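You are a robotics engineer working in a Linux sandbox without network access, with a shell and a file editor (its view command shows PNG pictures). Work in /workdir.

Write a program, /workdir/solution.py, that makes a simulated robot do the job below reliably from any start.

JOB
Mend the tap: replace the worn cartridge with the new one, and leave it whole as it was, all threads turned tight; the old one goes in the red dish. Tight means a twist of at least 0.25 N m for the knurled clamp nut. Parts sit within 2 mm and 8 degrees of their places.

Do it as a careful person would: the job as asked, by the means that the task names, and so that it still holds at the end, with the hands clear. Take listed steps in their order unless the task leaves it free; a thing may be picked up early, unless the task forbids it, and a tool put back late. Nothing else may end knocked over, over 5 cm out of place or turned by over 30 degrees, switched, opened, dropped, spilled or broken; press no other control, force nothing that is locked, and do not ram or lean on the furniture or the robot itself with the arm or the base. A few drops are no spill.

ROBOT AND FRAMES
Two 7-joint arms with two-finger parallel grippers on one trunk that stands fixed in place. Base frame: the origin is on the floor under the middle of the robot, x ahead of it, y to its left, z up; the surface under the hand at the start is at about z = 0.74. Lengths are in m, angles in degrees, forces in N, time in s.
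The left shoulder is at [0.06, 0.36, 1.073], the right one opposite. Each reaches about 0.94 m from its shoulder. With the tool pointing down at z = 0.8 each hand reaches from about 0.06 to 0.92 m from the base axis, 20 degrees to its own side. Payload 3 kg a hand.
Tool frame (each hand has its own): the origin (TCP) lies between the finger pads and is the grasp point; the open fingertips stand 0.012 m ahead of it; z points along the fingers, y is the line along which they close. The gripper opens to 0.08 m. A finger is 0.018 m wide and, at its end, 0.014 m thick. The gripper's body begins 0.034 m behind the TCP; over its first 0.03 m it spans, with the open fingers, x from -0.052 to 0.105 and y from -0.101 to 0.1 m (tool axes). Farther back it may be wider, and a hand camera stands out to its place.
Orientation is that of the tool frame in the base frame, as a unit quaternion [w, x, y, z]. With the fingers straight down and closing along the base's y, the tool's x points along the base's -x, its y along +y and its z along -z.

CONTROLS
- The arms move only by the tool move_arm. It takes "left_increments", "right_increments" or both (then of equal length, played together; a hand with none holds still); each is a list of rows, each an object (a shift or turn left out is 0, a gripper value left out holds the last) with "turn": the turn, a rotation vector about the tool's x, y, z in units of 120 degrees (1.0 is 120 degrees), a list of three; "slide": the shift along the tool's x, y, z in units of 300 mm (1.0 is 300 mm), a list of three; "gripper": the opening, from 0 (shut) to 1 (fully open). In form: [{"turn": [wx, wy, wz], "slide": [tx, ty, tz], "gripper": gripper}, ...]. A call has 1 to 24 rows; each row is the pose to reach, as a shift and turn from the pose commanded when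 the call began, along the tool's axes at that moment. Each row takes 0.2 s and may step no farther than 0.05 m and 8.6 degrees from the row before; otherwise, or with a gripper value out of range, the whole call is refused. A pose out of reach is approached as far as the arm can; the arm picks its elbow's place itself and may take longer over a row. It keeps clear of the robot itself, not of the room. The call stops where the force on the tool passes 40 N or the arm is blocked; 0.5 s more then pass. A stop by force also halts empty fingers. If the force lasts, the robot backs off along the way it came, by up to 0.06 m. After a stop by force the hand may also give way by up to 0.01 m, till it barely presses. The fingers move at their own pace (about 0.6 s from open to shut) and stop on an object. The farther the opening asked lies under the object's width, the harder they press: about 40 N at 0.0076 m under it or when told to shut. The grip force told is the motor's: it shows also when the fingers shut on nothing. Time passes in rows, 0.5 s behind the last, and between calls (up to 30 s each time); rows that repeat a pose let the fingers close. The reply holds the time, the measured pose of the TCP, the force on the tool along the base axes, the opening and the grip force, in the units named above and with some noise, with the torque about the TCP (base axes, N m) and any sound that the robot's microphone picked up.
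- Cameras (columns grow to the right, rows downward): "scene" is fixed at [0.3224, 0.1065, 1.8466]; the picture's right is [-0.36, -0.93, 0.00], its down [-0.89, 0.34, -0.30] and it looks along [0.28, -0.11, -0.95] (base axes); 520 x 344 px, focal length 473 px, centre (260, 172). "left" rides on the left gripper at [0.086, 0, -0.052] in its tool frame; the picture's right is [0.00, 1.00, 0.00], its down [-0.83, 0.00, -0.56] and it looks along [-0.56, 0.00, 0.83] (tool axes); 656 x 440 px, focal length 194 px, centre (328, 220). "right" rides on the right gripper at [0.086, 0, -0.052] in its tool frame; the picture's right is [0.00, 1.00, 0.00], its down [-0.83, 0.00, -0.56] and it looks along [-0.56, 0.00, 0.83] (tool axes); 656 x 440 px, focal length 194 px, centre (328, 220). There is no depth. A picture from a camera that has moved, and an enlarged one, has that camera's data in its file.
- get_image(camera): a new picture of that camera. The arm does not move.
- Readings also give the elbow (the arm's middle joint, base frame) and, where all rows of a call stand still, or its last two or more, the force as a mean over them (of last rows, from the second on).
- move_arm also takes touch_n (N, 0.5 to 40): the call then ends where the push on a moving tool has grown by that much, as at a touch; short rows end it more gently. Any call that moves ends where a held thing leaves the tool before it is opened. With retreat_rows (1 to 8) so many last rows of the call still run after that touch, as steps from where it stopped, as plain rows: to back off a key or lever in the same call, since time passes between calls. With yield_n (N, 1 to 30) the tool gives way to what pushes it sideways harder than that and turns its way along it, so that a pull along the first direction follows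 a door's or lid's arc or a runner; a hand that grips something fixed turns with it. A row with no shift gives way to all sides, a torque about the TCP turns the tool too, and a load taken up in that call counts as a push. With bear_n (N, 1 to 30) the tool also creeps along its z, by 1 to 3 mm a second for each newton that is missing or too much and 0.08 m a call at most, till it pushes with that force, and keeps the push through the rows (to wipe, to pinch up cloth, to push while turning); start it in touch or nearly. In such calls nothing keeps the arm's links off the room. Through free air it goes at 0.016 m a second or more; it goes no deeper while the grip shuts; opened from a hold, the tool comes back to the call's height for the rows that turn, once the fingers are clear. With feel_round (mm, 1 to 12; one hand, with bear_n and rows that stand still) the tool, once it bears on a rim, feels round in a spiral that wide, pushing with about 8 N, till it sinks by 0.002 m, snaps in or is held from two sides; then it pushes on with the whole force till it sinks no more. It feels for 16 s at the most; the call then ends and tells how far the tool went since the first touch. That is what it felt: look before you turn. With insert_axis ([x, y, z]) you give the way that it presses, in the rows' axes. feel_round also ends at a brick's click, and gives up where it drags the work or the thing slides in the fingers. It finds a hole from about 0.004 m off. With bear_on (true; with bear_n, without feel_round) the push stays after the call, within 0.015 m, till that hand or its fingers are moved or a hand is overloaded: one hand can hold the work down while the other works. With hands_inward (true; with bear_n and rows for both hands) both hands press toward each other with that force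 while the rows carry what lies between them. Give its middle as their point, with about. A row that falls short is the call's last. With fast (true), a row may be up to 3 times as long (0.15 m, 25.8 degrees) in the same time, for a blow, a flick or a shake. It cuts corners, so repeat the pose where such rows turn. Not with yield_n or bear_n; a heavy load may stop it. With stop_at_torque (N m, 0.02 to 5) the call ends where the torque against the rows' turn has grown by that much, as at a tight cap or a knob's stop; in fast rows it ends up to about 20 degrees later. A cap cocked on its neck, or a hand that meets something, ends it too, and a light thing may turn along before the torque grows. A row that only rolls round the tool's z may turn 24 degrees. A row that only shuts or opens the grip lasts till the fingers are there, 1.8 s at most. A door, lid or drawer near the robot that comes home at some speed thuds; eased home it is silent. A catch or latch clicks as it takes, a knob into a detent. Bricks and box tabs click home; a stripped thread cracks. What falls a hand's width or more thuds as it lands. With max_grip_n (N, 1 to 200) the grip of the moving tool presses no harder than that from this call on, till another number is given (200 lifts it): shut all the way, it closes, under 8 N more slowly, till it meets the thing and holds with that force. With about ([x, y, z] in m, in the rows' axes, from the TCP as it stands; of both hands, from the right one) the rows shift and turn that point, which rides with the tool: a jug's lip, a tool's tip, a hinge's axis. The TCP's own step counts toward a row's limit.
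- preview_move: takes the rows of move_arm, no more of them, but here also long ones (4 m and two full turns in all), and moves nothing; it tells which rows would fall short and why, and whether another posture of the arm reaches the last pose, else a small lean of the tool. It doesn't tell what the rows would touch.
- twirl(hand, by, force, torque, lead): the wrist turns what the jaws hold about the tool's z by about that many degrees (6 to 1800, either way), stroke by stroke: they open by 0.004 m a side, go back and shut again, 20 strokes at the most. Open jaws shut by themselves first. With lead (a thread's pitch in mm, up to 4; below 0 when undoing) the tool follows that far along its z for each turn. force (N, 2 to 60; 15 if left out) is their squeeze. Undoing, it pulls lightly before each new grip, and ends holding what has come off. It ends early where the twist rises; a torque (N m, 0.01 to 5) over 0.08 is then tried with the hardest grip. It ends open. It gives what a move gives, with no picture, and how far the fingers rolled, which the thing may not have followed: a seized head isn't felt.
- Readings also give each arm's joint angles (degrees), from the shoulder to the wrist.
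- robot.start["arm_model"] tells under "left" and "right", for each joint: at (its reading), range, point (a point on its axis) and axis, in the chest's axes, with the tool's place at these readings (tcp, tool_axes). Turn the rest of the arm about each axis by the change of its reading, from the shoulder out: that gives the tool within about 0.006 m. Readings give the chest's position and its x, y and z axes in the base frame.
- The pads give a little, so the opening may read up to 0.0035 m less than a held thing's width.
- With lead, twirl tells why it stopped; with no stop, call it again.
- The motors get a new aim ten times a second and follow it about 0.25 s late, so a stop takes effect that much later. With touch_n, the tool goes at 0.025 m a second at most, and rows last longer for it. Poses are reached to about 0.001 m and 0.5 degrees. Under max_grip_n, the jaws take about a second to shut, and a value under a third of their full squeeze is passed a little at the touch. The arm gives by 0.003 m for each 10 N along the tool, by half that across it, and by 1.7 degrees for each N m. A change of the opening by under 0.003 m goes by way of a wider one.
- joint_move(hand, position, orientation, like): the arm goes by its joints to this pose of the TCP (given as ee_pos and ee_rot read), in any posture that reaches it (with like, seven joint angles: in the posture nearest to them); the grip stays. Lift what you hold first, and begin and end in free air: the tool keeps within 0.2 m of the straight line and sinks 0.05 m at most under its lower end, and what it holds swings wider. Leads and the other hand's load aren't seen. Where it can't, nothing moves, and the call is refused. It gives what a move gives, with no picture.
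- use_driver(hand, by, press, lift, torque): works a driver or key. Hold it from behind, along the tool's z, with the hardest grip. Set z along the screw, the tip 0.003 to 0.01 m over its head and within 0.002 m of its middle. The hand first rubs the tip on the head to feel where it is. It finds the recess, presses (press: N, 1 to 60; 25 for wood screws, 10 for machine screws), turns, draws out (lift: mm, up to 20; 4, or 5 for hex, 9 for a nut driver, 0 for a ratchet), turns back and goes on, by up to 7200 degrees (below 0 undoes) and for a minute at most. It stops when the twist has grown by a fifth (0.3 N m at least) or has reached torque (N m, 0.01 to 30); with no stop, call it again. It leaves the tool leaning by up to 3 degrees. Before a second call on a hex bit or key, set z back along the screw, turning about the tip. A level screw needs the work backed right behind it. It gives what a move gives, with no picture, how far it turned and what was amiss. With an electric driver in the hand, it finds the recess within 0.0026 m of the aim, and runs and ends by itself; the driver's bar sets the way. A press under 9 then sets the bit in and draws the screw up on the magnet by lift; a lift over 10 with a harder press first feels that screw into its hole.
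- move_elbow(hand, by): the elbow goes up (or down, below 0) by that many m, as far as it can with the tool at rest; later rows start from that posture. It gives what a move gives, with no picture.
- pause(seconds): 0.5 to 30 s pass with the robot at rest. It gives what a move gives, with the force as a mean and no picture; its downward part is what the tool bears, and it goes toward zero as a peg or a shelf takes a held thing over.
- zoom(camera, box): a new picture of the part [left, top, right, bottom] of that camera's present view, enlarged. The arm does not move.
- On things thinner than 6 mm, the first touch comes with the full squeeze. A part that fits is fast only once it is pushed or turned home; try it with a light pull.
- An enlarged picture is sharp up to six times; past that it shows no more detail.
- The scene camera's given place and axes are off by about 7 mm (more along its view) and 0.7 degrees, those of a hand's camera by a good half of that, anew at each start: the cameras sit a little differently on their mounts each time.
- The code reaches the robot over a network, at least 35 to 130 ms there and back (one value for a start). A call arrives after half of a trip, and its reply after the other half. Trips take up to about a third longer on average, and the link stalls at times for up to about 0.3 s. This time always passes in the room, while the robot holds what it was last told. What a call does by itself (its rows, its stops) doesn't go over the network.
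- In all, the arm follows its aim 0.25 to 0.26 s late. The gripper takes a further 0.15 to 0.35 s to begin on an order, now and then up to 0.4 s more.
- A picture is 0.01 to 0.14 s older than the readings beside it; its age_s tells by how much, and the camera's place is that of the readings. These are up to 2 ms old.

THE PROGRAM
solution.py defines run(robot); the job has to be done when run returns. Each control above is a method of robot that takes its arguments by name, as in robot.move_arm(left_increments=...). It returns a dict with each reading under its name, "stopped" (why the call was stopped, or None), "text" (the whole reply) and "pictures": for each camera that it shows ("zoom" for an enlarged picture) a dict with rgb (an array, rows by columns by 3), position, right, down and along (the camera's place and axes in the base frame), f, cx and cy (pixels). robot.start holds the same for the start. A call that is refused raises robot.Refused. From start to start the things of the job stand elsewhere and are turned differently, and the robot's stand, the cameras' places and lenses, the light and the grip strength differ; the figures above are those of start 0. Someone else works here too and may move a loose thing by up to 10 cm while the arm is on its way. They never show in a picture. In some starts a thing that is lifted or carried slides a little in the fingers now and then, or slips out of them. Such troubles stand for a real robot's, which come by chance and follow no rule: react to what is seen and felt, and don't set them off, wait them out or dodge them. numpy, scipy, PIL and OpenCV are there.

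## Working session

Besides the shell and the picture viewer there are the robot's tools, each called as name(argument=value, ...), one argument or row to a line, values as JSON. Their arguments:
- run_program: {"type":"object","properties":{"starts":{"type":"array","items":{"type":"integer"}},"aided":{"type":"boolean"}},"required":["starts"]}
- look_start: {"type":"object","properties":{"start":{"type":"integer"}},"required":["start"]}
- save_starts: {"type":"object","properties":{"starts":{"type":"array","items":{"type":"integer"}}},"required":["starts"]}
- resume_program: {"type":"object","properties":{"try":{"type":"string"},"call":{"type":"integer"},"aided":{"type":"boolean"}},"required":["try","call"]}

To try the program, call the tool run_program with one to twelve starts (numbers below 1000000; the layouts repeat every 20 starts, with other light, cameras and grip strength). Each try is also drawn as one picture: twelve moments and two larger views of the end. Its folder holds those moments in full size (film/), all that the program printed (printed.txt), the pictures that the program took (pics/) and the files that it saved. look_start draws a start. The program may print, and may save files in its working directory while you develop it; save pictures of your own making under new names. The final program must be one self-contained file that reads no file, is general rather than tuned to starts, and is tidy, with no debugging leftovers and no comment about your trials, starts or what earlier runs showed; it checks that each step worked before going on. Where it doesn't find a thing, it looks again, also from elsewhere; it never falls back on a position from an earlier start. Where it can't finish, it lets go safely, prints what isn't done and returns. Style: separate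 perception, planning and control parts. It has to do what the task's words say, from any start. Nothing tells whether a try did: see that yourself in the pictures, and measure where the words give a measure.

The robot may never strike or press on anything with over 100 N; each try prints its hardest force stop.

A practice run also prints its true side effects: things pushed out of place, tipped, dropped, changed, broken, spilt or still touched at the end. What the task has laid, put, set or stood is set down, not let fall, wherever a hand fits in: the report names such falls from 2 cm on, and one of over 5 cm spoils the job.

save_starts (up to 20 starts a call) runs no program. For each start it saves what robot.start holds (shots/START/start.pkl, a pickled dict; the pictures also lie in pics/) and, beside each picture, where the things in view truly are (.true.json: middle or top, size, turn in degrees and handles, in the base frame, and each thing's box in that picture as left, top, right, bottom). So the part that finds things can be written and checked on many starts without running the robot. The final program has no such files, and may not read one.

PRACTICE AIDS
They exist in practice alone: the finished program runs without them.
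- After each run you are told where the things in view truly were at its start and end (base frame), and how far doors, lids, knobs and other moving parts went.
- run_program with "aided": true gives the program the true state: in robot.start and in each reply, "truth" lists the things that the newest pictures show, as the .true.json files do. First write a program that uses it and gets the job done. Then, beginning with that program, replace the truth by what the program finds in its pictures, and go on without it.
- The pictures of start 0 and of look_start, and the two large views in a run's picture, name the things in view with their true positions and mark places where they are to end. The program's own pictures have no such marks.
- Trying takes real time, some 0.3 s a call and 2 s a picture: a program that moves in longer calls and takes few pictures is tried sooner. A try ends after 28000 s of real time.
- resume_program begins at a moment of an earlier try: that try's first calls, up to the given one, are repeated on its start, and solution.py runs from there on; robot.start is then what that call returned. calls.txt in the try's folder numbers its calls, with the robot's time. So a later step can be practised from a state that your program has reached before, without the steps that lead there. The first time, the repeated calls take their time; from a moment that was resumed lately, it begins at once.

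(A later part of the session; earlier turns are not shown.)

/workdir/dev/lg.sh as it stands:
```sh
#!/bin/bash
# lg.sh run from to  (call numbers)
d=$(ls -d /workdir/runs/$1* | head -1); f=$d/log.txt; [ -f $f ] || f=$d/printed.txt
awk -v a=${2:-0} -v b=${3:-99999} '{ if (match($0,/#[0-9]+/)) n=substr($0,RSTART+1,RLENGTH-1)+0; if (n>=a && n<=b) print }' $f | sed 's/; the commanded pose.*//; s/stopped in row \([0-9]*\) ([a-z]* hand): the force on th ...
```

run_program(
  starts=[40,41,42,43,44,45,46,47,48,49,50,51],
  aided=true,
)

```text
start 40: the program ran to its end; ended at 626 s after 231 calls; force stops 0; side effects: none; picture: runs/039_start40/film.png
truly, at the start (base frame, m): mixer tap middle [0.615, -0.073, 0.798], turned -109.0 degrees; new cartridge middle [0.509, 0.344, 0.777], turned -99.0 degrees; chrome dome cover middle [0.624, -0.047, 0.859], turned -109.0 degrees; tap lever middle [0.613, -0.079, 0.892], turned -109.0 degrees; mixer scrap top [0.663, -0.288, 0.744], turned -88.0 degrees; red dish middle [0.663, -0.288, 0.751], turned -88.0 degrees; grey parts tray middle [0.655, 0.256, 0.746], turned -90.0 degrees
truly, at the end (base frame, m): mixer tap middle [0.615, -0.073, 0.798], turned -109.0 degrees; new cartridge middle [0.624, -0.047, 0.856], turned -109.0 degrees; chrome dome cover middle [0.623, -0.047, 0.859], turned -110.0 degrees; tap lever middle [0.612, -0.079, 0.892], turned -109.0 degrees; worn cartridge middle [0.663, -0.288, 0.78], turned -120.0 degrees; mixer scrap top [0.663, -0.288, 0.744], turned -88.0 degrees
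[231] The tap is mended.

start 41: the program ran to its end; ended at 639 s after 231 calls; force stops 0; side effects: none; picture: runs/039_start41/film.png
truly, at the start (base frame, m): mixer tap middle [0.534, -0.141, 0.798], turned -49.0 degrees; new cartridge middle [0.532, 0.33, 0.777], turned -6.0 degrees; chrome dome cover middle [0.516, -0.121, 0.859], turned -49.0 degrees; tap lever middle [0.538, -0.146, 0.892], turned -49.0 degrees; mixer scrap top [0.5, -0.39, 0.744], turned -62.0 degrees; red dish middle [0.5, -0.39, 0.751], turned -62.0 degrees; grey parts tray middle [0.454, 0.117, 0.746], turned -78.0 degrees; tap leaflet middle [0.799, -0.163, 0.873], turned -77.0 degrees; paddle wheel middle [0.775, -0.545, 0.769], turned -100.0 degrees
truly, at the end (base frame, m): mixer tap middle [0.533, -0.141, 0.798], turned -49.0 degrees; new cartridge middle [0.515, -0.121, 0.856], turned -50.0 degrees; chrome dome cover middle [0.516, -0.12, 0.859], turned -49.0 degrees; tap lever middle [0.538, -0.146, 0.892], turned -49.0 degrees; worn cartridge middle [0.5, -0.39, 0.78], turned -139.0 degrees; mixer scrap top [0.5, -0.39, 0.744], turned -62.0 degrees
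[231] The tap is mended.

start 42: the program ran to its end; ended at 600 s after 223 calls; force stops 0; side effects: none; picture: runs/039_start42/film.png
truly, at the start (base frame, m): mixer tap middle [0.71, -0.006, 0.798], turned -58.0 degrees; new cartridge middle [0.667, 0.37, 0.78], turned -98.0 degrees; chrome dome cover middle [0.696, 0.017, 0.859], turned -58.0 degrees; tap lever middle [0.714, -0.012, 0.892], turned -58.0 degrees; mixer scrap top [0.64, -0.243, 0.744], turned -116.0 degrees; grey parts tray middle [0.648, 0.276, 0.746], turned -63.0 degrees
truly, at the end (base frame, m): mixer tap middle [0.71, -0.006, 0.798], turned -58.0 degrees; new cartridge middle [0.696, 0.018, 0.856], turned -58.0 degrees; chrome dome cover middle [0.696, 0.018, 0.859], turned -68.0 degrees; tap lever middle [0.713, -0.012, 0.892], turned -58.0 degrees; worn cartridge middle [0.64, -0.243, 0.78], turned -120.0 degrees; mixer scrap top [0.64, -0.243, 0.744], turned -116.0 degrees
[223] The tap is mended.

start 43: the program ran to its end; ended at 657 s after 247 calls; force stops 0; side effects: none; picture: runs/039_start43/film.png
truly, at the start (base frame, m): mixer tap middle [0.604, -0.036, 0.798], turned -130.0 degrees; new cartridge middle [0.566, 0.241, 0.78], turned 132.0 degrees; chrome dome cover middle [0.622, -0.014, 0.859], turned -130.0 degrees; tap lever middle [0.6, -0.041, 0.892], turned -130.0 degrees; mixer scrap top [0.542, -0.284, 0.744], turned -114.0 degrees; grey parts tray middle [0.578, 0.251, 0.746], turned -65.0 degrees; red dish middle [0.542, -0.284, 0.751], turned -114.0 degrees
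truly, at the end (base frame, m): mixer tap middle [0.604, -0.035, 0.798], turned -130.0 degrees; new cartridge middle [0.621, -0.014, 0.856], turned 50.0 degrees; chrome dome cover middle [0.621, -0.015, 0.859], turned -122.0 degrees; knurled clamp nut middle [0.622, -0.014, 0.855], turned -153.0 degrees; tap lever middle [0.6, -0.041, 0.892], turned -128.0 degrees; worn cartridge middle [0.541, -0.286, 0.78], turned -120.0 degrees; mixer scrap top [0.542, -0.284, 0.744], turned -114.0 degrees
[155] Trying to fit the clamp nut: the clamp nut is not where it was.
[247] The tap is mended.

start 44: the program ran to its end; ended at 559 s after 204 calls; force stops 0; side effects: none; picture: runs/039_start44/film.png
truly, at the start (base frame, m): mixer tap middle [0.574, -0.135, 0.798], turned -108.0 degrees; new cartridge middle [0.649, 0.148, 0.78], turned 89.0 degrees; chrome dome cover middle [0.583, -0.109, 0.859], turned -108.0 degrees; tap lever middle [0.572, -0.141, 0.892], turned -108.0 degrees; mixer scrap top [0.617, -0.324, 0.744], turned -98.0 degrees; grey parts tray middle [0.624, 0.135, 0.746], turned -122.0 degrees; red dish middle [0.617, -0.324, 0.751], turned -98.0 degrees; tap leaflet middle [0.928, -0.026, 0.873], turned -73.0 degrees
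truly, at the end (base frame, m): mixer tap middle [0.574, -0.134, 0.798], turned -108.0 degrees; new cartridge middle [0.582, -0.108, 0.856], turned 72.0 degrees; chrome dome cover middle [0.582, -0.109, 0.859], turned -101.0 degrees; tap lever middle [0.571, -0.141, 0.892], turned -108.0 degrees; worn cartridge middle [0.617, -0.323, 0.78], turned -120.0 degrees; mixer scrap top [0.617, -0.324, 0.744], turned -98.0 degrees
[204] The tap is mended.

start 45: the program ran to its end; ended at 690 s after 249 calls; force stops 0; side effects: none; picture: runs/039_start45/film.png
truly, at the start (base frame, m): mixer tap middle [0.464, -0.035, 0.798], turned -42.0 degrees; new cartridge middle [0.47, 0.428, 0.777], turned -142.0 degrees; chrome dome cover middle [0.443, -0.017, 0.859], turned -42.0 degrees; tap lever middle [0.469, -0.04, 0.892], turned -42.0 degrees; mixer scrap top [0.484, -0.217, 0.744], turned -94.0 degrees; red dish middle [0.484, -0.217, 0.751], turned -94.0 degrees; tap leaflet middle [0.799, -0.006, 0.873], turned -85.0 degrees; grey parts tray middle [0.502, 0.237, 0.746], turned -65.0 degrees
truly, at the end (base frame, m): mixer tap middle [0.463, -0.035, 0.798], turned -42.0 degrees; new cartridge middle [0.443, -0.017, 0.856], turned 138.0 degrees; chrome dome cover middle [0.443, -0.017, 0.859], turned -54.0 degrees; tap lever middle [0.468, -0.04, 0.892], turned -42.0 degrees; worn cartridge middle [0.484, -0.218, 0.78], turned -79.0 degrees; mixer scrap top [0.484, -0.217, 0.744], turned -94.0 degrees
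[137] Trying to put the worn cartridge in the red dish: the fingers did not close on the worn cartridge.
[249] The tap is mended.

start 46: the program ran to its end; ended at 665 s after 249 calls; force stops 0; side effects: none; picture: runs/039_start46/film.png
truly, at the start (base frame, m): mixer tap middle [0.606, -0.14, 0.798], turned -90.0 degrees; new cartridge middle [0.727, 0.149, 0.78], turned 143.0 degrees; chrome dome cover middle [0.606, -0.112, 0.859], turned -90.0 degrees; tap lever middle [0.606, -0.146, 0.892], turned -90.0 degrees; mixer scrap top [0.729, -0.359, 0.744], turned -97.0 degrees; grey parts tray middle [0.659, 0.109, 0.746], turned -107.0 degrees
truly, at the end (base frame, m): mixer tap middle [0.606, -0.14, 0.798], turned -90.0 degrees; new cartridge middle [0.606, -0.112, 0.856], turned 90.0 degrees; chrome dome cover middle [0.606, -0.112, 0.859], turned -92.0 degrees; tap lever middle [0.606, -0.146, 0.892], turned -90.0 degrees; worn cartridge middle [0.729, -0.359, 0.78], turned -140.0 degrees; mixer scrap top [0.729, -0.359, 0.744], turned -97.0 degrees
[249] The tap is mended.

start 47: the program ran to its end; ended at 723 s after 282 calls; force stops 0; side effects: none; picture: runs/039_start47/film.png
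truly, at the start (base frame, m): mixer tap middle [0.575, -0.013, 0.798], turned -62.0 degrees; new cartridge middle [0.514, 0.362, 0.777], turned -127.0 degrees; chrome dome cover middle [0.562, 0.012, 0.859], turned -62.0 degrees; tap lever middle [0.578, -0.019, 0.892], turned -62.0 degrees; mixer scrap top [0.674, -0.252, 0.744], turned -60.0 degrees; red dish middle [0.674, -0.252, 0.751], turned -60.0 degrees; grey parts tray middle [0.659, 0.312, 0.746], turned -93.0 degrees; paddle wheel middle [0.875, -0.395, 0.769], turned -100.0 degrees; tap leaflet middle [0.907, -0.007, 0.873], turned -90.0 degrees
truly, at the end (base frame, m): mixer tap middle [0.574, -0.013, 0.798], turned -63.0 degrees; new cartridge middle [0.561, 0.012, 0.856], turned -64.0 degrees; chrome dome cover middle [0.561, 0.012, 0.859], turned -69.0 degrees; knurled clamp nut middle [0.562, 0.012, 0.855], turned 105.0 degrees; tap lever middle [0.577, -0.019, 0.892], turned -63.0 degrees; worn cartridge middle [0.675, -0.251, 0.78], turned -120.0 degrees; mixer scrap top [0.674, -0.252, 0.744], turned -60.0 degrees
[85] Trying to take the dome cover off: the left hand met something on its way.
[98] Trying to take the dome cover off: the left hand met something on its way.
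[111] Trying to take the dome cover off: the left hand met something on its way.
[151] Trying to take the clamp nut off: the clamp nut slipped out of the fingers.
[282] The tap is mended.

start 48: the program ran to its end; ended at 654 s after 227 calls; force stops 0; side effects: none; picture: runs/039_start48/film.png
truly, at the start (base frame, m): mixer tap middle [0.597, -0.148, 0.798], turned -132.0 degrees; new cartridge middle [0.741, 0.005, 0.777], turned 69.0 degrees; chrome dome cover middle [0.615, -0.127, 0.859], turned -132.0 degrees; tap lever middle [0.592, -0.153, 0.892], turned -132.0 degrees; mixer scrap top [0.575, -0.341, 0.744], turned -81.0 degrees; red dish middle [0.575, -0.341, 0.751], turned -81.0 degrees; grey parts tray middle [0.629, 0.194, 0.746], turned -125.0 degrees
truly, at the end (base frame, m): mixer tap middle [0.597, -0.148, 0.798], turned -133.0 degrees; new cartridge middle [0.615, -0.128, 0.856], turned 48.0 degrees; chrome dome cover middle [0.616, -0.128, 0.859], turned -133.0 degrees; tap lever middle [0.592, -0.153, 0.892], turned -133.0 degrees; worn cartridge middle [0.575, -0.341, 0.78], turned -140.0 degrees; mixer scrap top [0.575, -0.341, 0.744], turned -81.0 degrees
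[227] The tap is mended.

start 49: the program ran to its end; ended at 589 s after 213 calls; force stops 0; side effects: none; picture: runs/039_start49/film.png
truly, at the start (base frame, m): mixer tap middle [0.672, -0.099, 0.798], turned -97.0 degrees; new cartridge middle [0.651, 0.265, 0.78], turned -104.0 degrees; chrome dome cover middle [0.675, -0.071, 0.859], turned -97.0 degrees; tap lever middle [0.671, -0.105, 0.892], turned -97.0 degrees; mixer scrap top [0.573, -0.304, 0.744], turned -78.0 degrees; red dish middle [0.573, -0.304, 0.751], turned -78.0 degrees; grey parts tray middle [0.636, 0.223, 0.746], turned -94.0 degrees
truly, at the end (base frame, m): mixer tap middle [0.672, -0.099, 0.798], turned -97.0 degrees; new cartridge middle [0.675, -0.071, 0.856], turned -97.0 degrees; chrome dome cover middle [0.675, -0.071, 0.859], turned -83.0 degrees; tap lever middle [0.671, -0.105, 0.892], turned -97.0 degrees; worn cartridge middle [0.572, -0.303, 0.78], turned -120.0 degrees; mixer scrap top [0.573, -0.304, 0.744], turned -78.0 degrees
[213] The tap is mended.

start 50: the program ran to its end; ended at 942 s after 346 calls; force stops 0; side effects: none; picture: runs/039_start50/film.png
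truly, at the start (base frame, m): mixer tap middle [0.705, -0.114, 0.798], turned -113.0 degrees; new cartridge middle [0.656, 0.114, 0.78], turned -119.0 degrees; chrome dome cover middle [0.716, -0.089, 0.859], turned -113.0 degrees; tap lever middle [0.702, -0.12, 0.892], turned -113.0 degrees; mixer scrap top [0.618, -0.316, 0.744], turned -109.0 degrees; grey parts tray middle [0.648, 0.194, 0.746], turned -119.0 degrees; red dish middle [0.618, -0.316, 0.751], turned -109.0 degrees
truly, at the end (base frame, m): mixer tap middle [0.705, -0.114, 0.798], turned -114.0 degrees; new cartridge middle [0.715, -0.089, 0.856], turned -114.0 degrees; chrome dome cover middle [0.716, -0.089, 0.859], turned -123.0 degrees; knurled clamp nut middle [0.716, -0.089, 0.855], turned -126.0 degrees; tap lever middle [0.702, -0.12, 0.892], turned -114.0 degrees; worn cartridge middle [0.617, -0.317, 0.78], turned 165.0 degrees; mixer scrap top [0.618, -0.316, 0.744], turned -109.0 degrees
[115] Trying to put the worn cartridge in the red dish: the fingers did not close on the worn cartridge.
[143] Trying to put the worn cartridge in the red dish: the fingers did not close on the worn cartridge.
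[171] Trying to put the worn cartridge in the red dish: the fingers did not close on the worn cartridge.
[211] Trying to fit the new cartridge: the new cartridge slipped out of the fingers.
[346] The tap is mended.

start 51: the program ran to its end; ended at 592 s after 207 calls; force stops 0; side effects: none; picture: runs/039_start51/film.png
truly, at the start (base frame, m): mixer tap middle [0.605, 0.035, 0.798], turned -141.0 degrees; new cartridge middle [0.482, 0.315, 0.777], turned -162.0 degrees; chrome dome cover middle [0.627, 0.052, 0.859], turned -141.0 degrees; tap lever middle [0.6, 0.031, 0.892], turned -141.0 degrees; mixer scrap top [0.694, -0.194, 0.744], turned -68.0 degrees; red dish middle [0.694, -0.194, 0.751], turned -68.0 degrees; grey parts tray middle [0.655, 0.343, 0.746], turned -71.0 degrees; tap leaflet middle [0.915, 0.009, 0.873], turned -87.0 degrees
truly, at the end (base frame, m): mixer tap middle [0.605, 0.035, 0.798], turned -141.0 degrees; new cartridge middle [0.626, 0.052, 0.856], turned 38.0 degrees; chrome dome cover middle [0.627, 0.053, 0.859], turned -162.0 degrees; tap lever middle [0.6, 0.031, 0.892], turned -142.0 degrees; worn cartridge middle [0.695, -0.194, 0.78], turned -120.0 degrees; mixer scrap top [0.694, -0.194, 0.744], turned -68.0 degrees
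[207] The tap is mended.
```

```bash
cd /workdir; python dev/sum.py 039 | cut -c1-260; dev/lg.sh 039_start45 108 150 | grep -v "joint_move" | cut -c1-170 | head -24; echo; dev/lg.sh 039_start50 92 180 | grep -v "joint_move\|askew" | cut -c1-170 | head -36
```

```text
039_start40 past 15.0 ['800.0', '301.0*'] tap 0.0 g 29.0 {'again': (0.3, 'tap'), 'held': (0.31, 'dome'), 'on_tap': (0.29, 'dome')} 3v 2 feel 2 []
039_start41 past 14.0 ['800.0', '338.0*'] tap 0.0 g 41.8 {'again': (0.27, 'tap'), 'held': (0.27, 'dome'), 'on_tap': (0.25, 'dome')} 3v 2 feel 1 []
039_start42 past 12.0 ['800.0', '308.0*'] tap 0.0 g 43.1 {'again': (0.34, 'dome'), 'held': (0.34, 'dome'), 'on_tap': (0.27, 'dome')} 3v 1 feel 1 []
039_start43 past 12.0 ['800.0', '329.0*'] tap 0.0 g 37.0 {'again': (0.01, 'clamp'), 'held': (0.34, 'dome'), 'on_tap': (0.33, 'dome')} 3v 2 feel 2 []
039_start44 past 16.0 ['800.0', '286.0*'] tap 0.0 g 26.0 {'again': (0.37, 'tap'), 'held': (0.29, 'dome'), 'on_tap': (0.3, 'dome')} 3v 0 feel 2 []
039_start45 past 25.0 ['800.0', '360.0', '0.0*'] tap 0.0 g 30.1 {'again': (0.31, 'tap'), 'held': (0.34, 'dome'), 'on_tap': (0.33, 'dome')} 3v 1 feel 2 []
039_start46 past 15.0 ['800.0', '286.0*'] tap 0.0 g 36.9 {'again': (0.2, 'tap'), 'held': (0.32, 'dome'), 'on_tap': (0.29, 'dome')} 3v 2 feel 1 []
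039_start47 past 13.0 ['800.0', '330.0*'] tap -1.0 g 26.3 {'again': (0.35, 'new'), 'held': (0.12, 'dome'), 'on_tap': (0.33, 'lever')} 3v 1 feel 0 ['      #104 t=195 l play [] p=[0.6581, 0.3137, 0.9654] F=[-0.', '      #150 t=381 l play [] p=[0.5614, 0.0116, 0.
039_start48 past 15.0 ['800.0', '360.0', '1.0*'] tap -1.0 g 26.9 {'again': (0.3, 'dome'), 'held': (0.29, 'dome'), 'on_tap': (0.22, 'dome')} 3v 2 feel 1 []
039_start49 past 16.0 ['800.0', '276.0*'] tap 0.0 g 31.8 {'again': (0.25, 'tap'), 'held': (0.31, 'dome'), 'on_tap': (0.32, 'dome')} 3v 1 feel 1 []
039_start50 past 16.0 ['800.0', '360.0', '122.0*'] tap -1.0 g 30.1 {'again': (0.2, 'tap'), 'held': (0.32, 'dome'), 'on_tap': (0.32, 'dome')} 3v 4 feel 0 ['      #210 t=529 r play [] p=[0.6562, 0.1127, 0.9636] F=[-1.']
039_start51 past 16.0 ['800.0', '276.0*'] tap 0.0 g 38.6 {'again': (0.39, 'worn'), 'held': (0.31, 'dome'), 'on_tap': (0.32, 'dome')} 3v 0 feel 1 []
 #108 t=306 r play ['touch_n'] p=[0.4429, -0.0176, 0.9264] F=[0.2, 0.3, 0.1] Tz=0.01 w=0.047 g=29.6 
#109 t=308 park [] ['right']
 #114 fit_held1 clamp nut s=0.48 p=[0.5813 0.0484 0.7792] yaw=-140.0 tilt=1.4 change [-1.1 0.1 1.2] [ 1.1 -0.6 0.1] hold [-1. 0.2 17.3] err [ 1.2 -0.4 -0.8] tyaw -140.0 t
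 #115 t=324 r play ['touch_n'] p=[0.5788, 0.051, 0.7675] F=[0.4, 0.1, -0.8] Tz=-0.02 w=0.047 g=28.9 
 #116 t=326 r play ['touch_n'] p=[0.5784, 0.0509, 0.7565] F=[-0.6, 0.4, 0.5] Tz=0.0 w=0.047 g=29.6 TOUCH8
 #117 t=328 r set_fingers [] p=[0.5784, 0.0509, 0.7565] F=[0.4, -0.4, -0.2] Tz=-0.02 w=0.0781 g=0.2 
 #119 fit_again1 clamp nut s=0.48 p=[0.5784 0.0508 0.7398] yaw=-141.8 err [-0.6 -0.2 -0.2] tyaw -140.0
#119 t=330 discard [] []
#119 t=330 pick ['worn cartridge'] []
 #123 fit_again1 tap s=0.50 p=[ 0.4432 -0.0173 0.7398] yaw=-41.5 err [-0.6 -0.2 0.3] tyaw -41.0
 #125 t=344 r play ['touch_n'] p=[0.4408, -0.0173, 0.8701] F=[-0.2, 1.2, 0.2] Tz=0.01 w=0.054 g=0.0 
 #126 t=346 r set_fingers [] p=[0.4413, -0.0168, 0.8705] F=[2.6, 2.3, 0.8] Tz=-0.01 w=0.0334 g=30.1 
 #127 t=347 r set_fingers [] p=[0.4415, -0.0179, 0.8705] F=[0.5, -0.1, -0.8] Tz=0.01 w=0.0544 g=0.1 
 #130 fit_again1 red dish s=0.56 p=[ 0.4839 -0.2175 0.7398] yaw=-3.9 err [-0.1 -0.5 -0.4] tyaw -94.0
 #134 fit_again1 clamp nut s=0.49 p=[0.5787 0.0514 0.7398] yaw=-144.3 err [-0.3 0.4 -0.2] tyaw -140.0
 #137 fit_again1 tap s=0.45 p=[ 0.4428 -0.0173 0.7398] yaw=-41.5 err [-1. -0.2 0.3] tyaw -41.0
Trying to put the worn cartridge in the red dish: the fingers did not close on the worn cartridge.
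#137 t=369 discard [] []
#137 t=369 pick ['worn cartridge'] []
 #145 fit_again1 tap s=0.47 p=[ 0.4429 -0.0173 0.7398] yaw=-41.5 err [-0.9 -0.3 0.3] tyaw -41.0
 #145 fit_on_tap3 worn cartridge s=0.39 p=[ 0.4426 -0.0175 0.8193] yaw=-41.6 gap [-0.3 -0.1 -0.6] err [-0.4 -0.4 -1.5] tyaw -42.0
 #145 fit_askew3 worn cartridge s=0.39 p=[ 0.4426 -0.0175 0.8193] yaw=-41.6 err [-0.4 -0.4 -1.5] tyaw -42.0
 #147 fit_again1 tap s=0.47 p=[ 0.443 -0.0173 0.7398] yaw=-41.5 err [-0.7 -0.2 0.3] tyaw -41.0
 #149 t=402 r play ['touch_n'] p=[0.4433, -0.0166, 0.873] F=[0.0, -0.3, -0.8] Tz=-0.02 w=0.0544 g=0.1 

 #93 fit_held1 clamp nut s=0.50 p=[ 0.59 -0.0073 0.7792] yaw=-80.2 tilt=0.6 change [-0.8 0.2 0.9] [-0.6 0.1 0.1] hold [-0.6 0.1 16.2] err [ 0.1 0.7 -0.8] tyaw -81.0 ttilt
 #94 t=284 r play ['touch_n'] p=[0.5895, -0.0116, 0.7654] F=[0.0, 0.4, 0.2] Tz=0.0 w=0.0482 g=29.2 
 #95 t=286 r play ['touch_n'] p=[0.5896, -0.0113, 0.7555] F=[1.1, 0.5, -0.6] Tz=-0.01 w=0.0482 g=29.7 TOUCH7
 #96 t=287 r set_fingers [] p=[0.5905, -0.0107, 0.7552] F=[-0.1, -0.9, -0.8] Tz=0.0 w=0.0784 g=0.2 
 #98 fit_again1 clamp nut s=0.51 p=[ 0.5905 -0.0109 0.7393] yaw=-74.4 err [-0.5 0.1 -0.7] tyaw -81.0
#98 t=290 discard [] []
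#98 t=290 pick ['worn cartridge'] []
 #100 fit_again1 tap s=0.49 p=[ 0.7156 -0.0891 0.7393] yaw=-113.1 err [-0. -0. -0.2] tyaw -113.0
 #102 t=298 r play ['touch_n'] p=[0.7154, -0.0894, 0.8702] F=[-0.5, -0.8, -0.3] Tz=-0.01 w=0.0542 g=0.1 
 #103 t=300 r set_fingers [] p=[0.7154, -0.0895, 0.8701] F=[-0.5, -0.1, -0.9] Tz=-0.03 w=0.0335 g=30.1 
 #104 t=301 r set_fingers [] p=[0.7154, -0.0895, 0.8701] F=[-0.4, -0.3, 0.6] Tz=0.0 w=0.0544 g=0.0 
 #107 fit_again1 red dish s=0.59 p=[ 0.618 -0.3161 0.7393] yaw=71.6 err [ 0. -0.1 -1. ] tyaw -109.0
 #110 fit_again1 new cartridge s=0.34 p=[0.6557 0.1137 0.7433] yaw=61.3 err [-0.3 -0.3 -0.5] tyaw -119.0
 #113 fit_again1 clamp nut s=0.53 p=[ 0.5906 -0.0109 0.7393] yaw=-74.4 err [-0.4 0.1 -0.7] tyaw -81.0
 #115 fit_again1 tap s=0.49 p=[ 0.7154 -0.0888 0.7393] yaw=-112.9 err [-0.2 0.3 -0.2] tyaw -113.0
Trying to put the worn cartridge in the red dish: the fingers did not close on the worn cartridge.
#115 t=323 discard [] []
#115 t=323 pick ['worn cartridge'] []
 #125 fit_again1 tap s=0.47 p=[ 0.7153 -0.089 0.7393] yaw=-113.0 err [-0.3 0.1 -0.2] tyaw -113.0
 #125 fit_on_tap3 worn cartridge s=0.39 p=[ 0.7158 -0.0894 0.8194] yaw=-112.5 tilt=0.4 gap [ 0.5 -0.4 0.2] err [-0.1 -0.1 -1.3] tyaw -113.0
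 #128 fit_again1 tap s=0.45 p=[ 0.7155 -0.0886 0.7393] yaw=-113.0 err [-0.1 0.5 -0.2] tyaw -113.0
 #130 t=361 r play ['touch_n'] p=[0.7158, -0.0883, 0.8704] F=[0.4, 0.1, -0.3] Tz=0.0 w=0.0544 g=0.0 
 #131 t=362 r set_fingers [] p=[0.7158, -0.0883, 0.8704] F=[0.7, 0.0, -0.4] Tz=0.06 w=0.0333 g=29.9 
 #132 t=363 r set_fingers [] p=[0.7158, -0.0883, 0.8703] F=[0.0, 0.3, -0.3] Tz=0.0 w=0.0542 g=0.0 
 #135 fit_again1 red dish s=0.58 p=[ 0.6179 -0.3163 0.7393] yaw=71.6 err [-0.1 -0.3 -1. ] tyaw -109.0
 #138 fit_again1 new cartridge s=0.34 p=[0.6559 0.1137 0.7433] yaw=61.3 err [-0.1 -0.3 -0.5] tyaw -119.0
 #141 fit_again1 clamp nut s=0.54 p=[ 0.5908 -0.0109 0.7393] yaw=-78.2 err [-0.2 0.1 -0.7] tyaw -81.0
 #143 fit_again1 tap s=0.48 p=[ 0.7157 -0.0891 0.7393] yaw=-113.0 err [ 0.2 -0. -0.2] tyaw -113.0
Trying to put the worn cartridge in the red dish: the fingers did not close on the worn cartridge.
#143 t=386 discard [] []
#143 t=386 pick ['worn cartridge'] []
 #153 fit_again1 tap s=0.46 p=[ 0.7158 -0.0896 0.7393] yaw=-112.9 err [ 0.3 -0.5 -0.2] tyaw -113.0
 #153 fit_on_tap3 worn cartridge s=0.36 p=[ 0.7158 -0.0894 0.8195] yaw=-115.2 tilt=0.3 gap [-0.1 0.2 0.2] err [ 0.6 -0.3 -1.3] tyaw -114.0
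 #155 fit_again1 tap s=0.46 p=[ 0.7158 -0.0887 0.7393] yaw=-112.9 err [ 0.2 0.4 -0.2] tyaw -113.0
 #157 t=421 r play ['touch_n'] p=[0.7158, -0.0885, 0.8705] F=[0.2, -0.4, -0.2] Tz=0.02 w=0.0542 g=0.1 
 #158 t=422 r set_fingers [] p=[0.7158, -0.0885, 0.8706] F=[0.5, 0.8, -0.6] Tz=-0.12 w=0.0329 g=30.0 
```

```bash
cd /workdir; dev/lg.sh 039_start47 55 125 | grep -v "joint_move" | cut -c1-200 | head -50
```

```text
 #55 t=103 l set_fingers [] p=[0.5616, 0.0122, 0.8914] F=[0.4, -0.3, 0.5] Tz=-0.01 w=0.0418 g=22.8 
 #56 t=106 l play ['touch_n'] p=[0.5615, 0.0126, 0.9159] F=[1.1, 0.3, -1.1] Tz=0.03 w=0.0418 g=22.9 pop 
#57 t=107 park [] ['left']
 #60 fit_held1 lever s=0.37 p=[0.6818 0.106 0.7791] yaw=-60.2 tilt=1.7 change [-4.2 -0.1 0.7] [ 0.2 -1.6 0. ] hold [-4.2 -0.1 18.3] err [ 1.5 -2. -1. ] tyaw -60.0
 #61 t=115 l play ['touch_n'] p=[0.6783, 0.1141, 0.7681] F=[-0.5, -0.6, -0.8] Tz=-0.03 w=0.0418 g=22.9 
 #62 t=117 l play ['touch_n'] p=[0.6784, 0.1142, 0.7578] F=[0.1, 0.0, -0.4] Tz=0.0 w=0.0418 g=22.0 TOUCH7
 #63 t=118 l set_fingers [] p=[0.6784, 0.1143, 0.7578] F=[-1.5, 0.4, 0.1] Tz=-0.01 w=0.0718 g=0.0 
 #65 fit_again1 lever s=0.43 p=[0.6785 0.1143 0.7399] yaw=-60.4 err [ 0.2 0.7 -1.1] tyaw -60.0
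#65 t=121 pick ['dome cover'] []
 #67 fit_again1 tap s=0.47 p=[0.5618 0.012 0.7399] yaw=-62.3 err [-0.6 1.1 0.4] tyaw -62.0
 #69 t=130 l play ['touch_n'] p=[0.5615, 0.0114, 0.8616] F=[1.3, -0.2, 0.4] Tz=0.02 w=0.0798 g=0.0 
 #70 t=131 l set_fingers [] p=[0.5615, 0.0115, 0.8615] F=[-0.2, -0.2, -0.9] Tz=0.04 w=0.0553 g=24.3 
 #71 t=135 l play ['touch_n'] p=[0.5622, 0.012, 0.9114] F=[-0.6, 0.1, 0.3] Tz=-0.01 w=0.0523 g=26.0 
#72 t=136 park [] ['left']
 #75 fit_held1 dome cover s=0.16 p=[0.4987 0.1908 0.7679] yaw=-20.0 tilt=2.6 change [ 1.3 -0.2 11.9] [ 0.2 -2.8 -0.1] hold [ 1.8 -0.2 26.6] err [-2.8 1.2 5.9] tyaw -20.0
 #76 t=144 l play ['touch_n'] p=[0.5009, 0.1894, 0.7713] F=[0.0, -0.3, -0.7] Tz=0.03 w=0.0523 g=25.7 TOUCH7
 #79 fit_again1 tray s=0.41 p=[0.6594 0.3127 0.7399] yaw=87.3 err [ 0.4 0.7 -0.4] tyaw -93.0
 #81 fit_again1 new cartridge s=0.41 p=[0.5136 0.3618 0.7399] yaw=53.4 err [-0.4 -0.2 -0.9] tyaw -127.0
 #83 fit_again1 lever s=0.42 p=[0.6786 0.114 0.7399] yaw=-59.9 err [ 0.7 0.6 -1.1] tyaw -60.0
 #85 fit_again1 tap s=0.46 p=[0.5614 0.0116 0.7399] yaw=-62.2 err [-1. 0.7 0.4] tyaw -62.0
Trying to take the dome cover off: the left hand met something on its way.
#85 t=158 park [] ['left']
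 #88 fit_held1 dome cover s=0.13 p=[0.4997 0.193 0.7696] yaw=-60.0 tilt=0.5 change [ 3.1 -0.2 10. ] [-0.3 0.1 -0. ] hold [ 3.6 -0.3 24.8] err [-1.4 3.9 6.6] tyaw -60.0
 #89 t=167 l play ['touch_n'] p=[0.5011, 0.1901, 0.771] F=[0.7, 0.0, 0.1] Tz=0.02 w=0.0523 g=25.3 TOUCH7
 #92 fit_again1 tray s=0.42 p=[0.6593 0.3127 0.7399] yaw=87.3 err [ 0.3 0.7 -0.4] tyaw -93.0
 #94 fit_again1 new cartridge s=0.40 p=[0.5136 0.3618 0.7399] yaw=53.5 err [-0.4 -0.2 -0.9] tyaw -127.0
 #96 fit_again1 lever s=0.43 p=[0.6785 0.1141 0.7399] yaw=-60.4 err [ 0.4 0.5 -1.1] tyaw -60.0
 #98 fit_again1 tap s=0.46 p=[0.5619 0.0115 0.7399] yaw=-62.3 err [-0.5 0.6 0.4] tyaw -62.0
Trying to take the dome cover off: the left hand met something on its way.
#98 t=180 park [] ['left']
 #101 fit_held1 dome cover s=0.12 p=[0.5014 0.1927 0.7693] yaw=-100.2 tilt=0.3 change [ 2.5 0. 10.8] [-0.2 0.4 -0. ] hold [ 3.1 -0. 25.5] err [1.4 2.6 6.2] tyaw -100.0
 #102 t=189 l play ['touch_n'] p=[0.5002, 0.1899, 0.7711] F=[0.0, 0.2, -0.1] Tz=-0.02 w=0.0523 g=25.5 TOUCH8
 #104 t=195 l play [] p=[0.6581, 0.3137, 0.9654] F=[-0.4, -0.2, -0.1] Tz=0.01 w=0.0464 g=0.0 thud stopped in row 13 (left hand): the held thing left the tool
 #105 t=196 l set_fingers [] p=[0.658, 0.3137, 0.9655] F=[0.2, -0.3, -0.4] Tz=0.0 w=0.0799 g=0.0 
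 #107 fit_again1 new cartridge s=0.42 p=[0.5135 0.3616 0.7399] yaw=53.6 err [-0.5 -0.4 -0.9] tyaw -127.0
 #109 fit_again1 lever s=0.43 p=[0.6784 0.1138 0.7399] yaw=-60.0 err [ 0.4 0.3 -1.1] tyaw -60.0
 #111 fit_again1 tap s=0.48 p=[0.5619 0.012 0.7399] yaw=-62.2 err [-0.5 1.1 0.4] tyaw -62.0
Trying to take the dome cover off: the left hand met something on its way.
#111 t=205 pick ['dome cover'] []
 #114 fit_around1 dome cover s=0.42 p=[0.6774 0.3147 0.7439] yaw=0.6 err [-0.6 0.7 0.8] tyaw -34.0
 #122 fit_around3 dome cover s=0.35 p=[0.678 0.3146 0.7439] yaw=2.4 err [-0. 0.6 0.8] tyaw -34.0
 #122 fit_askew3 dome cover s=0.35 p=[0.678 0.3146 0.7439] yaw=2.4 err [-0. 0.6 0.8] tyaw -34.0
 #125 fit_again1 dome cover s=0.44 p=[0.6782 0.3144 0.7439] yaw=2.6 err [0.2 0.4 0.8] tyaw -34.0
```

```bash
cd /workdir; grep "fit_on_tap3\|fit_again3" runs/03[89]*/log.txt | grep -v "worn.*s=0.0" | sed 's/runs.//; s/.log.txt://; s/p=.*yaw=[-0-9.]* tilt/tilt/' | cut -c1-140; dev/lg.sh 039_start50 205 225 | cut -c1-220; dev/lg.sh 039_start47 146 152 | cut -c1-220
```

```text
038_start10   #216 fit_again3 clamp nut s=0.01 tilt=0.0  err [ 20.6 -43.4  -0.4] tyaw -79.0 ttilt 0 (2.7s)
038_start10   #282 fit_on_tap3 dome cover s=0.30 tilt=0.1 gap [-0.4  0.1  0.3] err [0.3 0.4 0.8] tyaw -106.0 ttilt 0 (1.1s)
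038_start12   #147 fit_again3 worn cartridge s=0.26 tilt=92.1  err [-0.2 -0.3 -2.1] tyaw 62.0 ttilt 90 (2.7s)
038_start12   #159 fit_again3 worn cartridge s=0.29 tilt=92.1  err [-0.4 -0.2 -2.1] tyaw 62.0 ttilt 90 (2.7s)
038_start12   #214 fit_again3 new cartridge s=0.37 tilt=89.0  err [-0.5  0.5 -2.2] tyaw -14.0 ttilt 90 (2.6s)
038_start12   #293 fit_on_tap3 clamp nut s=0.41 tilt=0.4 gap [ 0.1 -0.5 -0.6] err [-0.2 -0.3 -1. ] tyaw -73.0 ttilt 0 (1.2s)
038_start12   #324 fit_on_tap3 dome cover s=0.28 tilt=0.2 gap [ 0.  -0.2 -0.4] err [0.2 0.5 0.2] tyaw -65.0 ttilt 0 (1.0s)
039_start40   #194 fit_on_tap3 dome cover s=0.28 tilt=0.4 gap [-0.  -0.2 -0.2] err [ 0.6 -0.3  1.3] tyaw -110.0 ttilt 0 (1.1s)
039_start40   #214 fit_again3 tap s=0.33 tilt=0.0  err [0.1 0.5 1.1] tyaw -109.0 ttilt 0 (3.6s)
039_start41   #195 fit_on_tap3 dome cover s=0.28 tilt=0.2 gap [ 0.6 -0.  -0.5] err [-0.5 -0.6  0.4] tyaw -49.0 ttilt 0 (1.1s)
039_start41   #215 fit_again3 tap s=0.31 tilt=0.0  err [0.1 0.2 0.4] tyaw -49.0 ttilt 0 (4.3s)
039_start42   #198 fit_on_tap3 dome cover s=0.29 tilt=0.3 gap [ 0.6 -0.4  0.2] err [ 0.3 -0.5  0.5] tyaw -68.0 ttilt 0 (1.2s)
039_start43   #155 fit_again3 clamp nut s=0.01 tilt=0.0  err [-10.5  50.5  -0.9] tyaw -117.0 ttilt 0 (3.5s)
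039_start43   #234 fit_again3 tap s=0.31 tilt=0.0  err [ 0.5  0.  -0.4] tyaw -130.0 ttilt 0 (4.2s)
039_start45   #145 fit_on_tap3 worn cartridge s=0.39 tilt=0.0 gap [-0.3 -0.1 -0.6] err [-0.4 -0.4 -1.5] tyaw -42.0 ttilt 0 (1.6s)
039_start46   #215 fit_on_tap3 dome cover s=0.33 tilt=0.2 gap [-0.   0.2  1.2] err [-0.2 -0.4  1.7] tyaw -92.0 ttilt 0 (1.0s)
039_start46   #236 fit_again3 tap s=0.25 tilt=0.0  err [-0.2  0.6 -0. ] tyaw -90.0 ttilt 0 (4.5s)
039_start47   #162 fit_on_tap3 clamp nut s=0.33 tilt=6.6 gap [-0.3  0.5  9.3] err [ 0.2 -0.8  0.1] tyaw 107.0 ttilt 11 (1.2s)
039_start48   #181 fit_again3 dome cover s=0.36 tilt=0.0  err [0.2 0.2 0.3] tyaw -160.0 ttilt 0 (2.6s)
039_start48   #206 fit_on_tap3 dome cover s=0.28 tilt=0.3 gap [0.4 0.2 1.1] err [-0.4  0.1  1.5] tyaw -133.0 ttilt 0 (1.1s)
039_start49   #200 fit_again3 tap s=0.26 tilt=0.0  err [-0.5  0.6 -0.1] tyaw -97.0 ttilt 0 (4.0s)
039_start50   #125 fit_on_tap3 worn cartridge s=0.39 tilt=0.4 gap [ 0.5 -0.4  0.2] err [-0.1 -0.1 -1.3] tyaw -113.0 ttilt 0 (1.6s)
039_start50   #153 fit_on_tap3 worn cartridge s=0.36 tilt=0.3 gap [-0.1  0.2  0.2] err [ 0.6 -0.3 -1.3] tyaw -114.0 ttilt 0 (2.8s)
039_start50   #180 fit_on_tap3 worn cartridge s=0.39 tilt=0.4 gap [0.2 0.2 0.4] err [-0.5 -0.  -1.1] tyaw -111.0 ttilt 0 (1.5s)
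039_start50   #334 fit_again3 tap s=0.30 tilt=0.0  err [ 0.1  0.1 -0.2] tyaw -114.0 ttilt 0 (4.1s)
 #205 fit_again1 new cartridge s=0.42 p=[0.6561 0.1143 0.7433] yaw=61.1 err [ 0.1 0.3 -0.5] tyaw -119.0
 #207 t=523 r play ['touch_n'] p=[0.6553, 0.1135, 0.7953] F=[-0.2, 0.1, -1.5] Tz=0.02 w=0.054 g=0.0 
 #208 t=524 r set_fingers [] p=[0.6553, 0.1135, 0.7955] F=[0.2, 0.4, 1.2] Tz=0.03 w=0.024 g=26.7 
 #209 t=527 r play ['touch_n'] p=[0.6549, 0.1135, 0.8153] F=[-1.0, 0.0, 0.1] Tz=0.0 w=0.024 g=27.1 
 #210 t=529 r play [] p=[0.6562, 0.1127, 0.9636] F=[-1.3, 0.1, -1.5] Tz=-0.01 w=0.0151 g=0.1 thud 
 #211 t=530 r set_fingers [] p=[0.6562, 0.1127, 0.9637] F=[0.0, 0.0, 0.1] Tz=-0.03 w=0.0539 g=0.1 
Trying to fit the new cartridge: the new cartridge slipped out of the fingers.
#211 t=530 fit ['new cartridge'] []
#211 t=530 pick ['new cartridge'] []
 #215 fit_around1 new cartridge s=0.44 p=[0.6209 0.1311 0.7608] yaw=-117.4 tilt=90.0 err [-0.3 -0.2 -1.2] tyaw -117.0 ttilt 90
 #222 t=557 l joint_move ['hand', 'position', 'orientation', 'like'] p=[0.6255, 0.0517, 1.0292] F=[0.0, 0.7, -0.9] Tz=0.02 w=0.0802 g=0.1 [28.3, 18.6, 0.4, 99.9, -0.2, 61.5, -148.3]
 #223 fit_around3 new cartridge s=0.39 p=[0.6211 0.1312 0.7608] yaw=-117.3 tilt=90.0 err [-0.2 -0.2 -1.2] tyaw -117.0 ttilt 90
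 #223 fit_askew3 new cartridge s=0.39 p=[0.6211 0.1312 0.7608] yaw=-117.3 tilt=90.0 err [-0.2 -0.2 -1.2] tyaw -117.0 ttilt 90
 #225 fit_again1 new cartridge s=0.48 p=[0.6207 0.1314 0.7608] yaw=-117.5 tilt=90.0 err [-0.5 0.1 -1.2] tyaw -117.0 ttilt 90
 #146 t=341 l twirl ['hand', 'force', 'by', 'lead'] p=[0.562, 0.0117, 0.8678] F=[0.4, 0.6, -0.3] Tz=-0.01 w=0.0713 g=0.0 -890.0 [53.2, 28.2, -19.1, 113.3, 13.5, 41.0, 118.8]
 >> chest axes: [[1.0, 0.0, 0.0], [0.0, 1.0, 0.0], [0.0, 0.0, 1.0]] | fingers rolled: -360.0 | strokes: 3 | stopped: it has come off its thread and is still held
 #147 t=374 l twirl ['hand', 'force', 'by', 'lead'] p=[0.5619, 0.012, 0.8751] F=[-0.8, -0.7, -0.5] Tz=0.02 w=0.047 g=17.9 it has come off its thread and is still held -360.0 [53.6, 27.4, -19
 #148 t=376 l set_fingers [] p=[0.5619, 0.0121, 0.875] F=[-0.8, 0.2, -0.4] Tz=-0.01 w=0.0472 g=25.8 
 #149 t=379 l play ['touch_n'] p=[0.5616, 0.0118, 0.9252] F=[-0.6, -0.1, -0.6] Tz=0.0 w=0.0472 g=25.5 
 #150 t=381 l play [] p=[0.5614, 0.0116, 0.9644] F=[-0.1, 0.5, 1.3] Tz=-0.04 w=0.037 g=0.1 thud 
 #151 t=382 l set_fingers [] p=[0.5614, 0.0116, 0.9644] F=[0.2, 1.3, -0.5] Tz=0.0 w=0.0786 g=0.1 
Trying to take the clamp nut off: the clamp nut slipped out of the fingers.
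#151 t=382 pick ['clamp nut'] []
```

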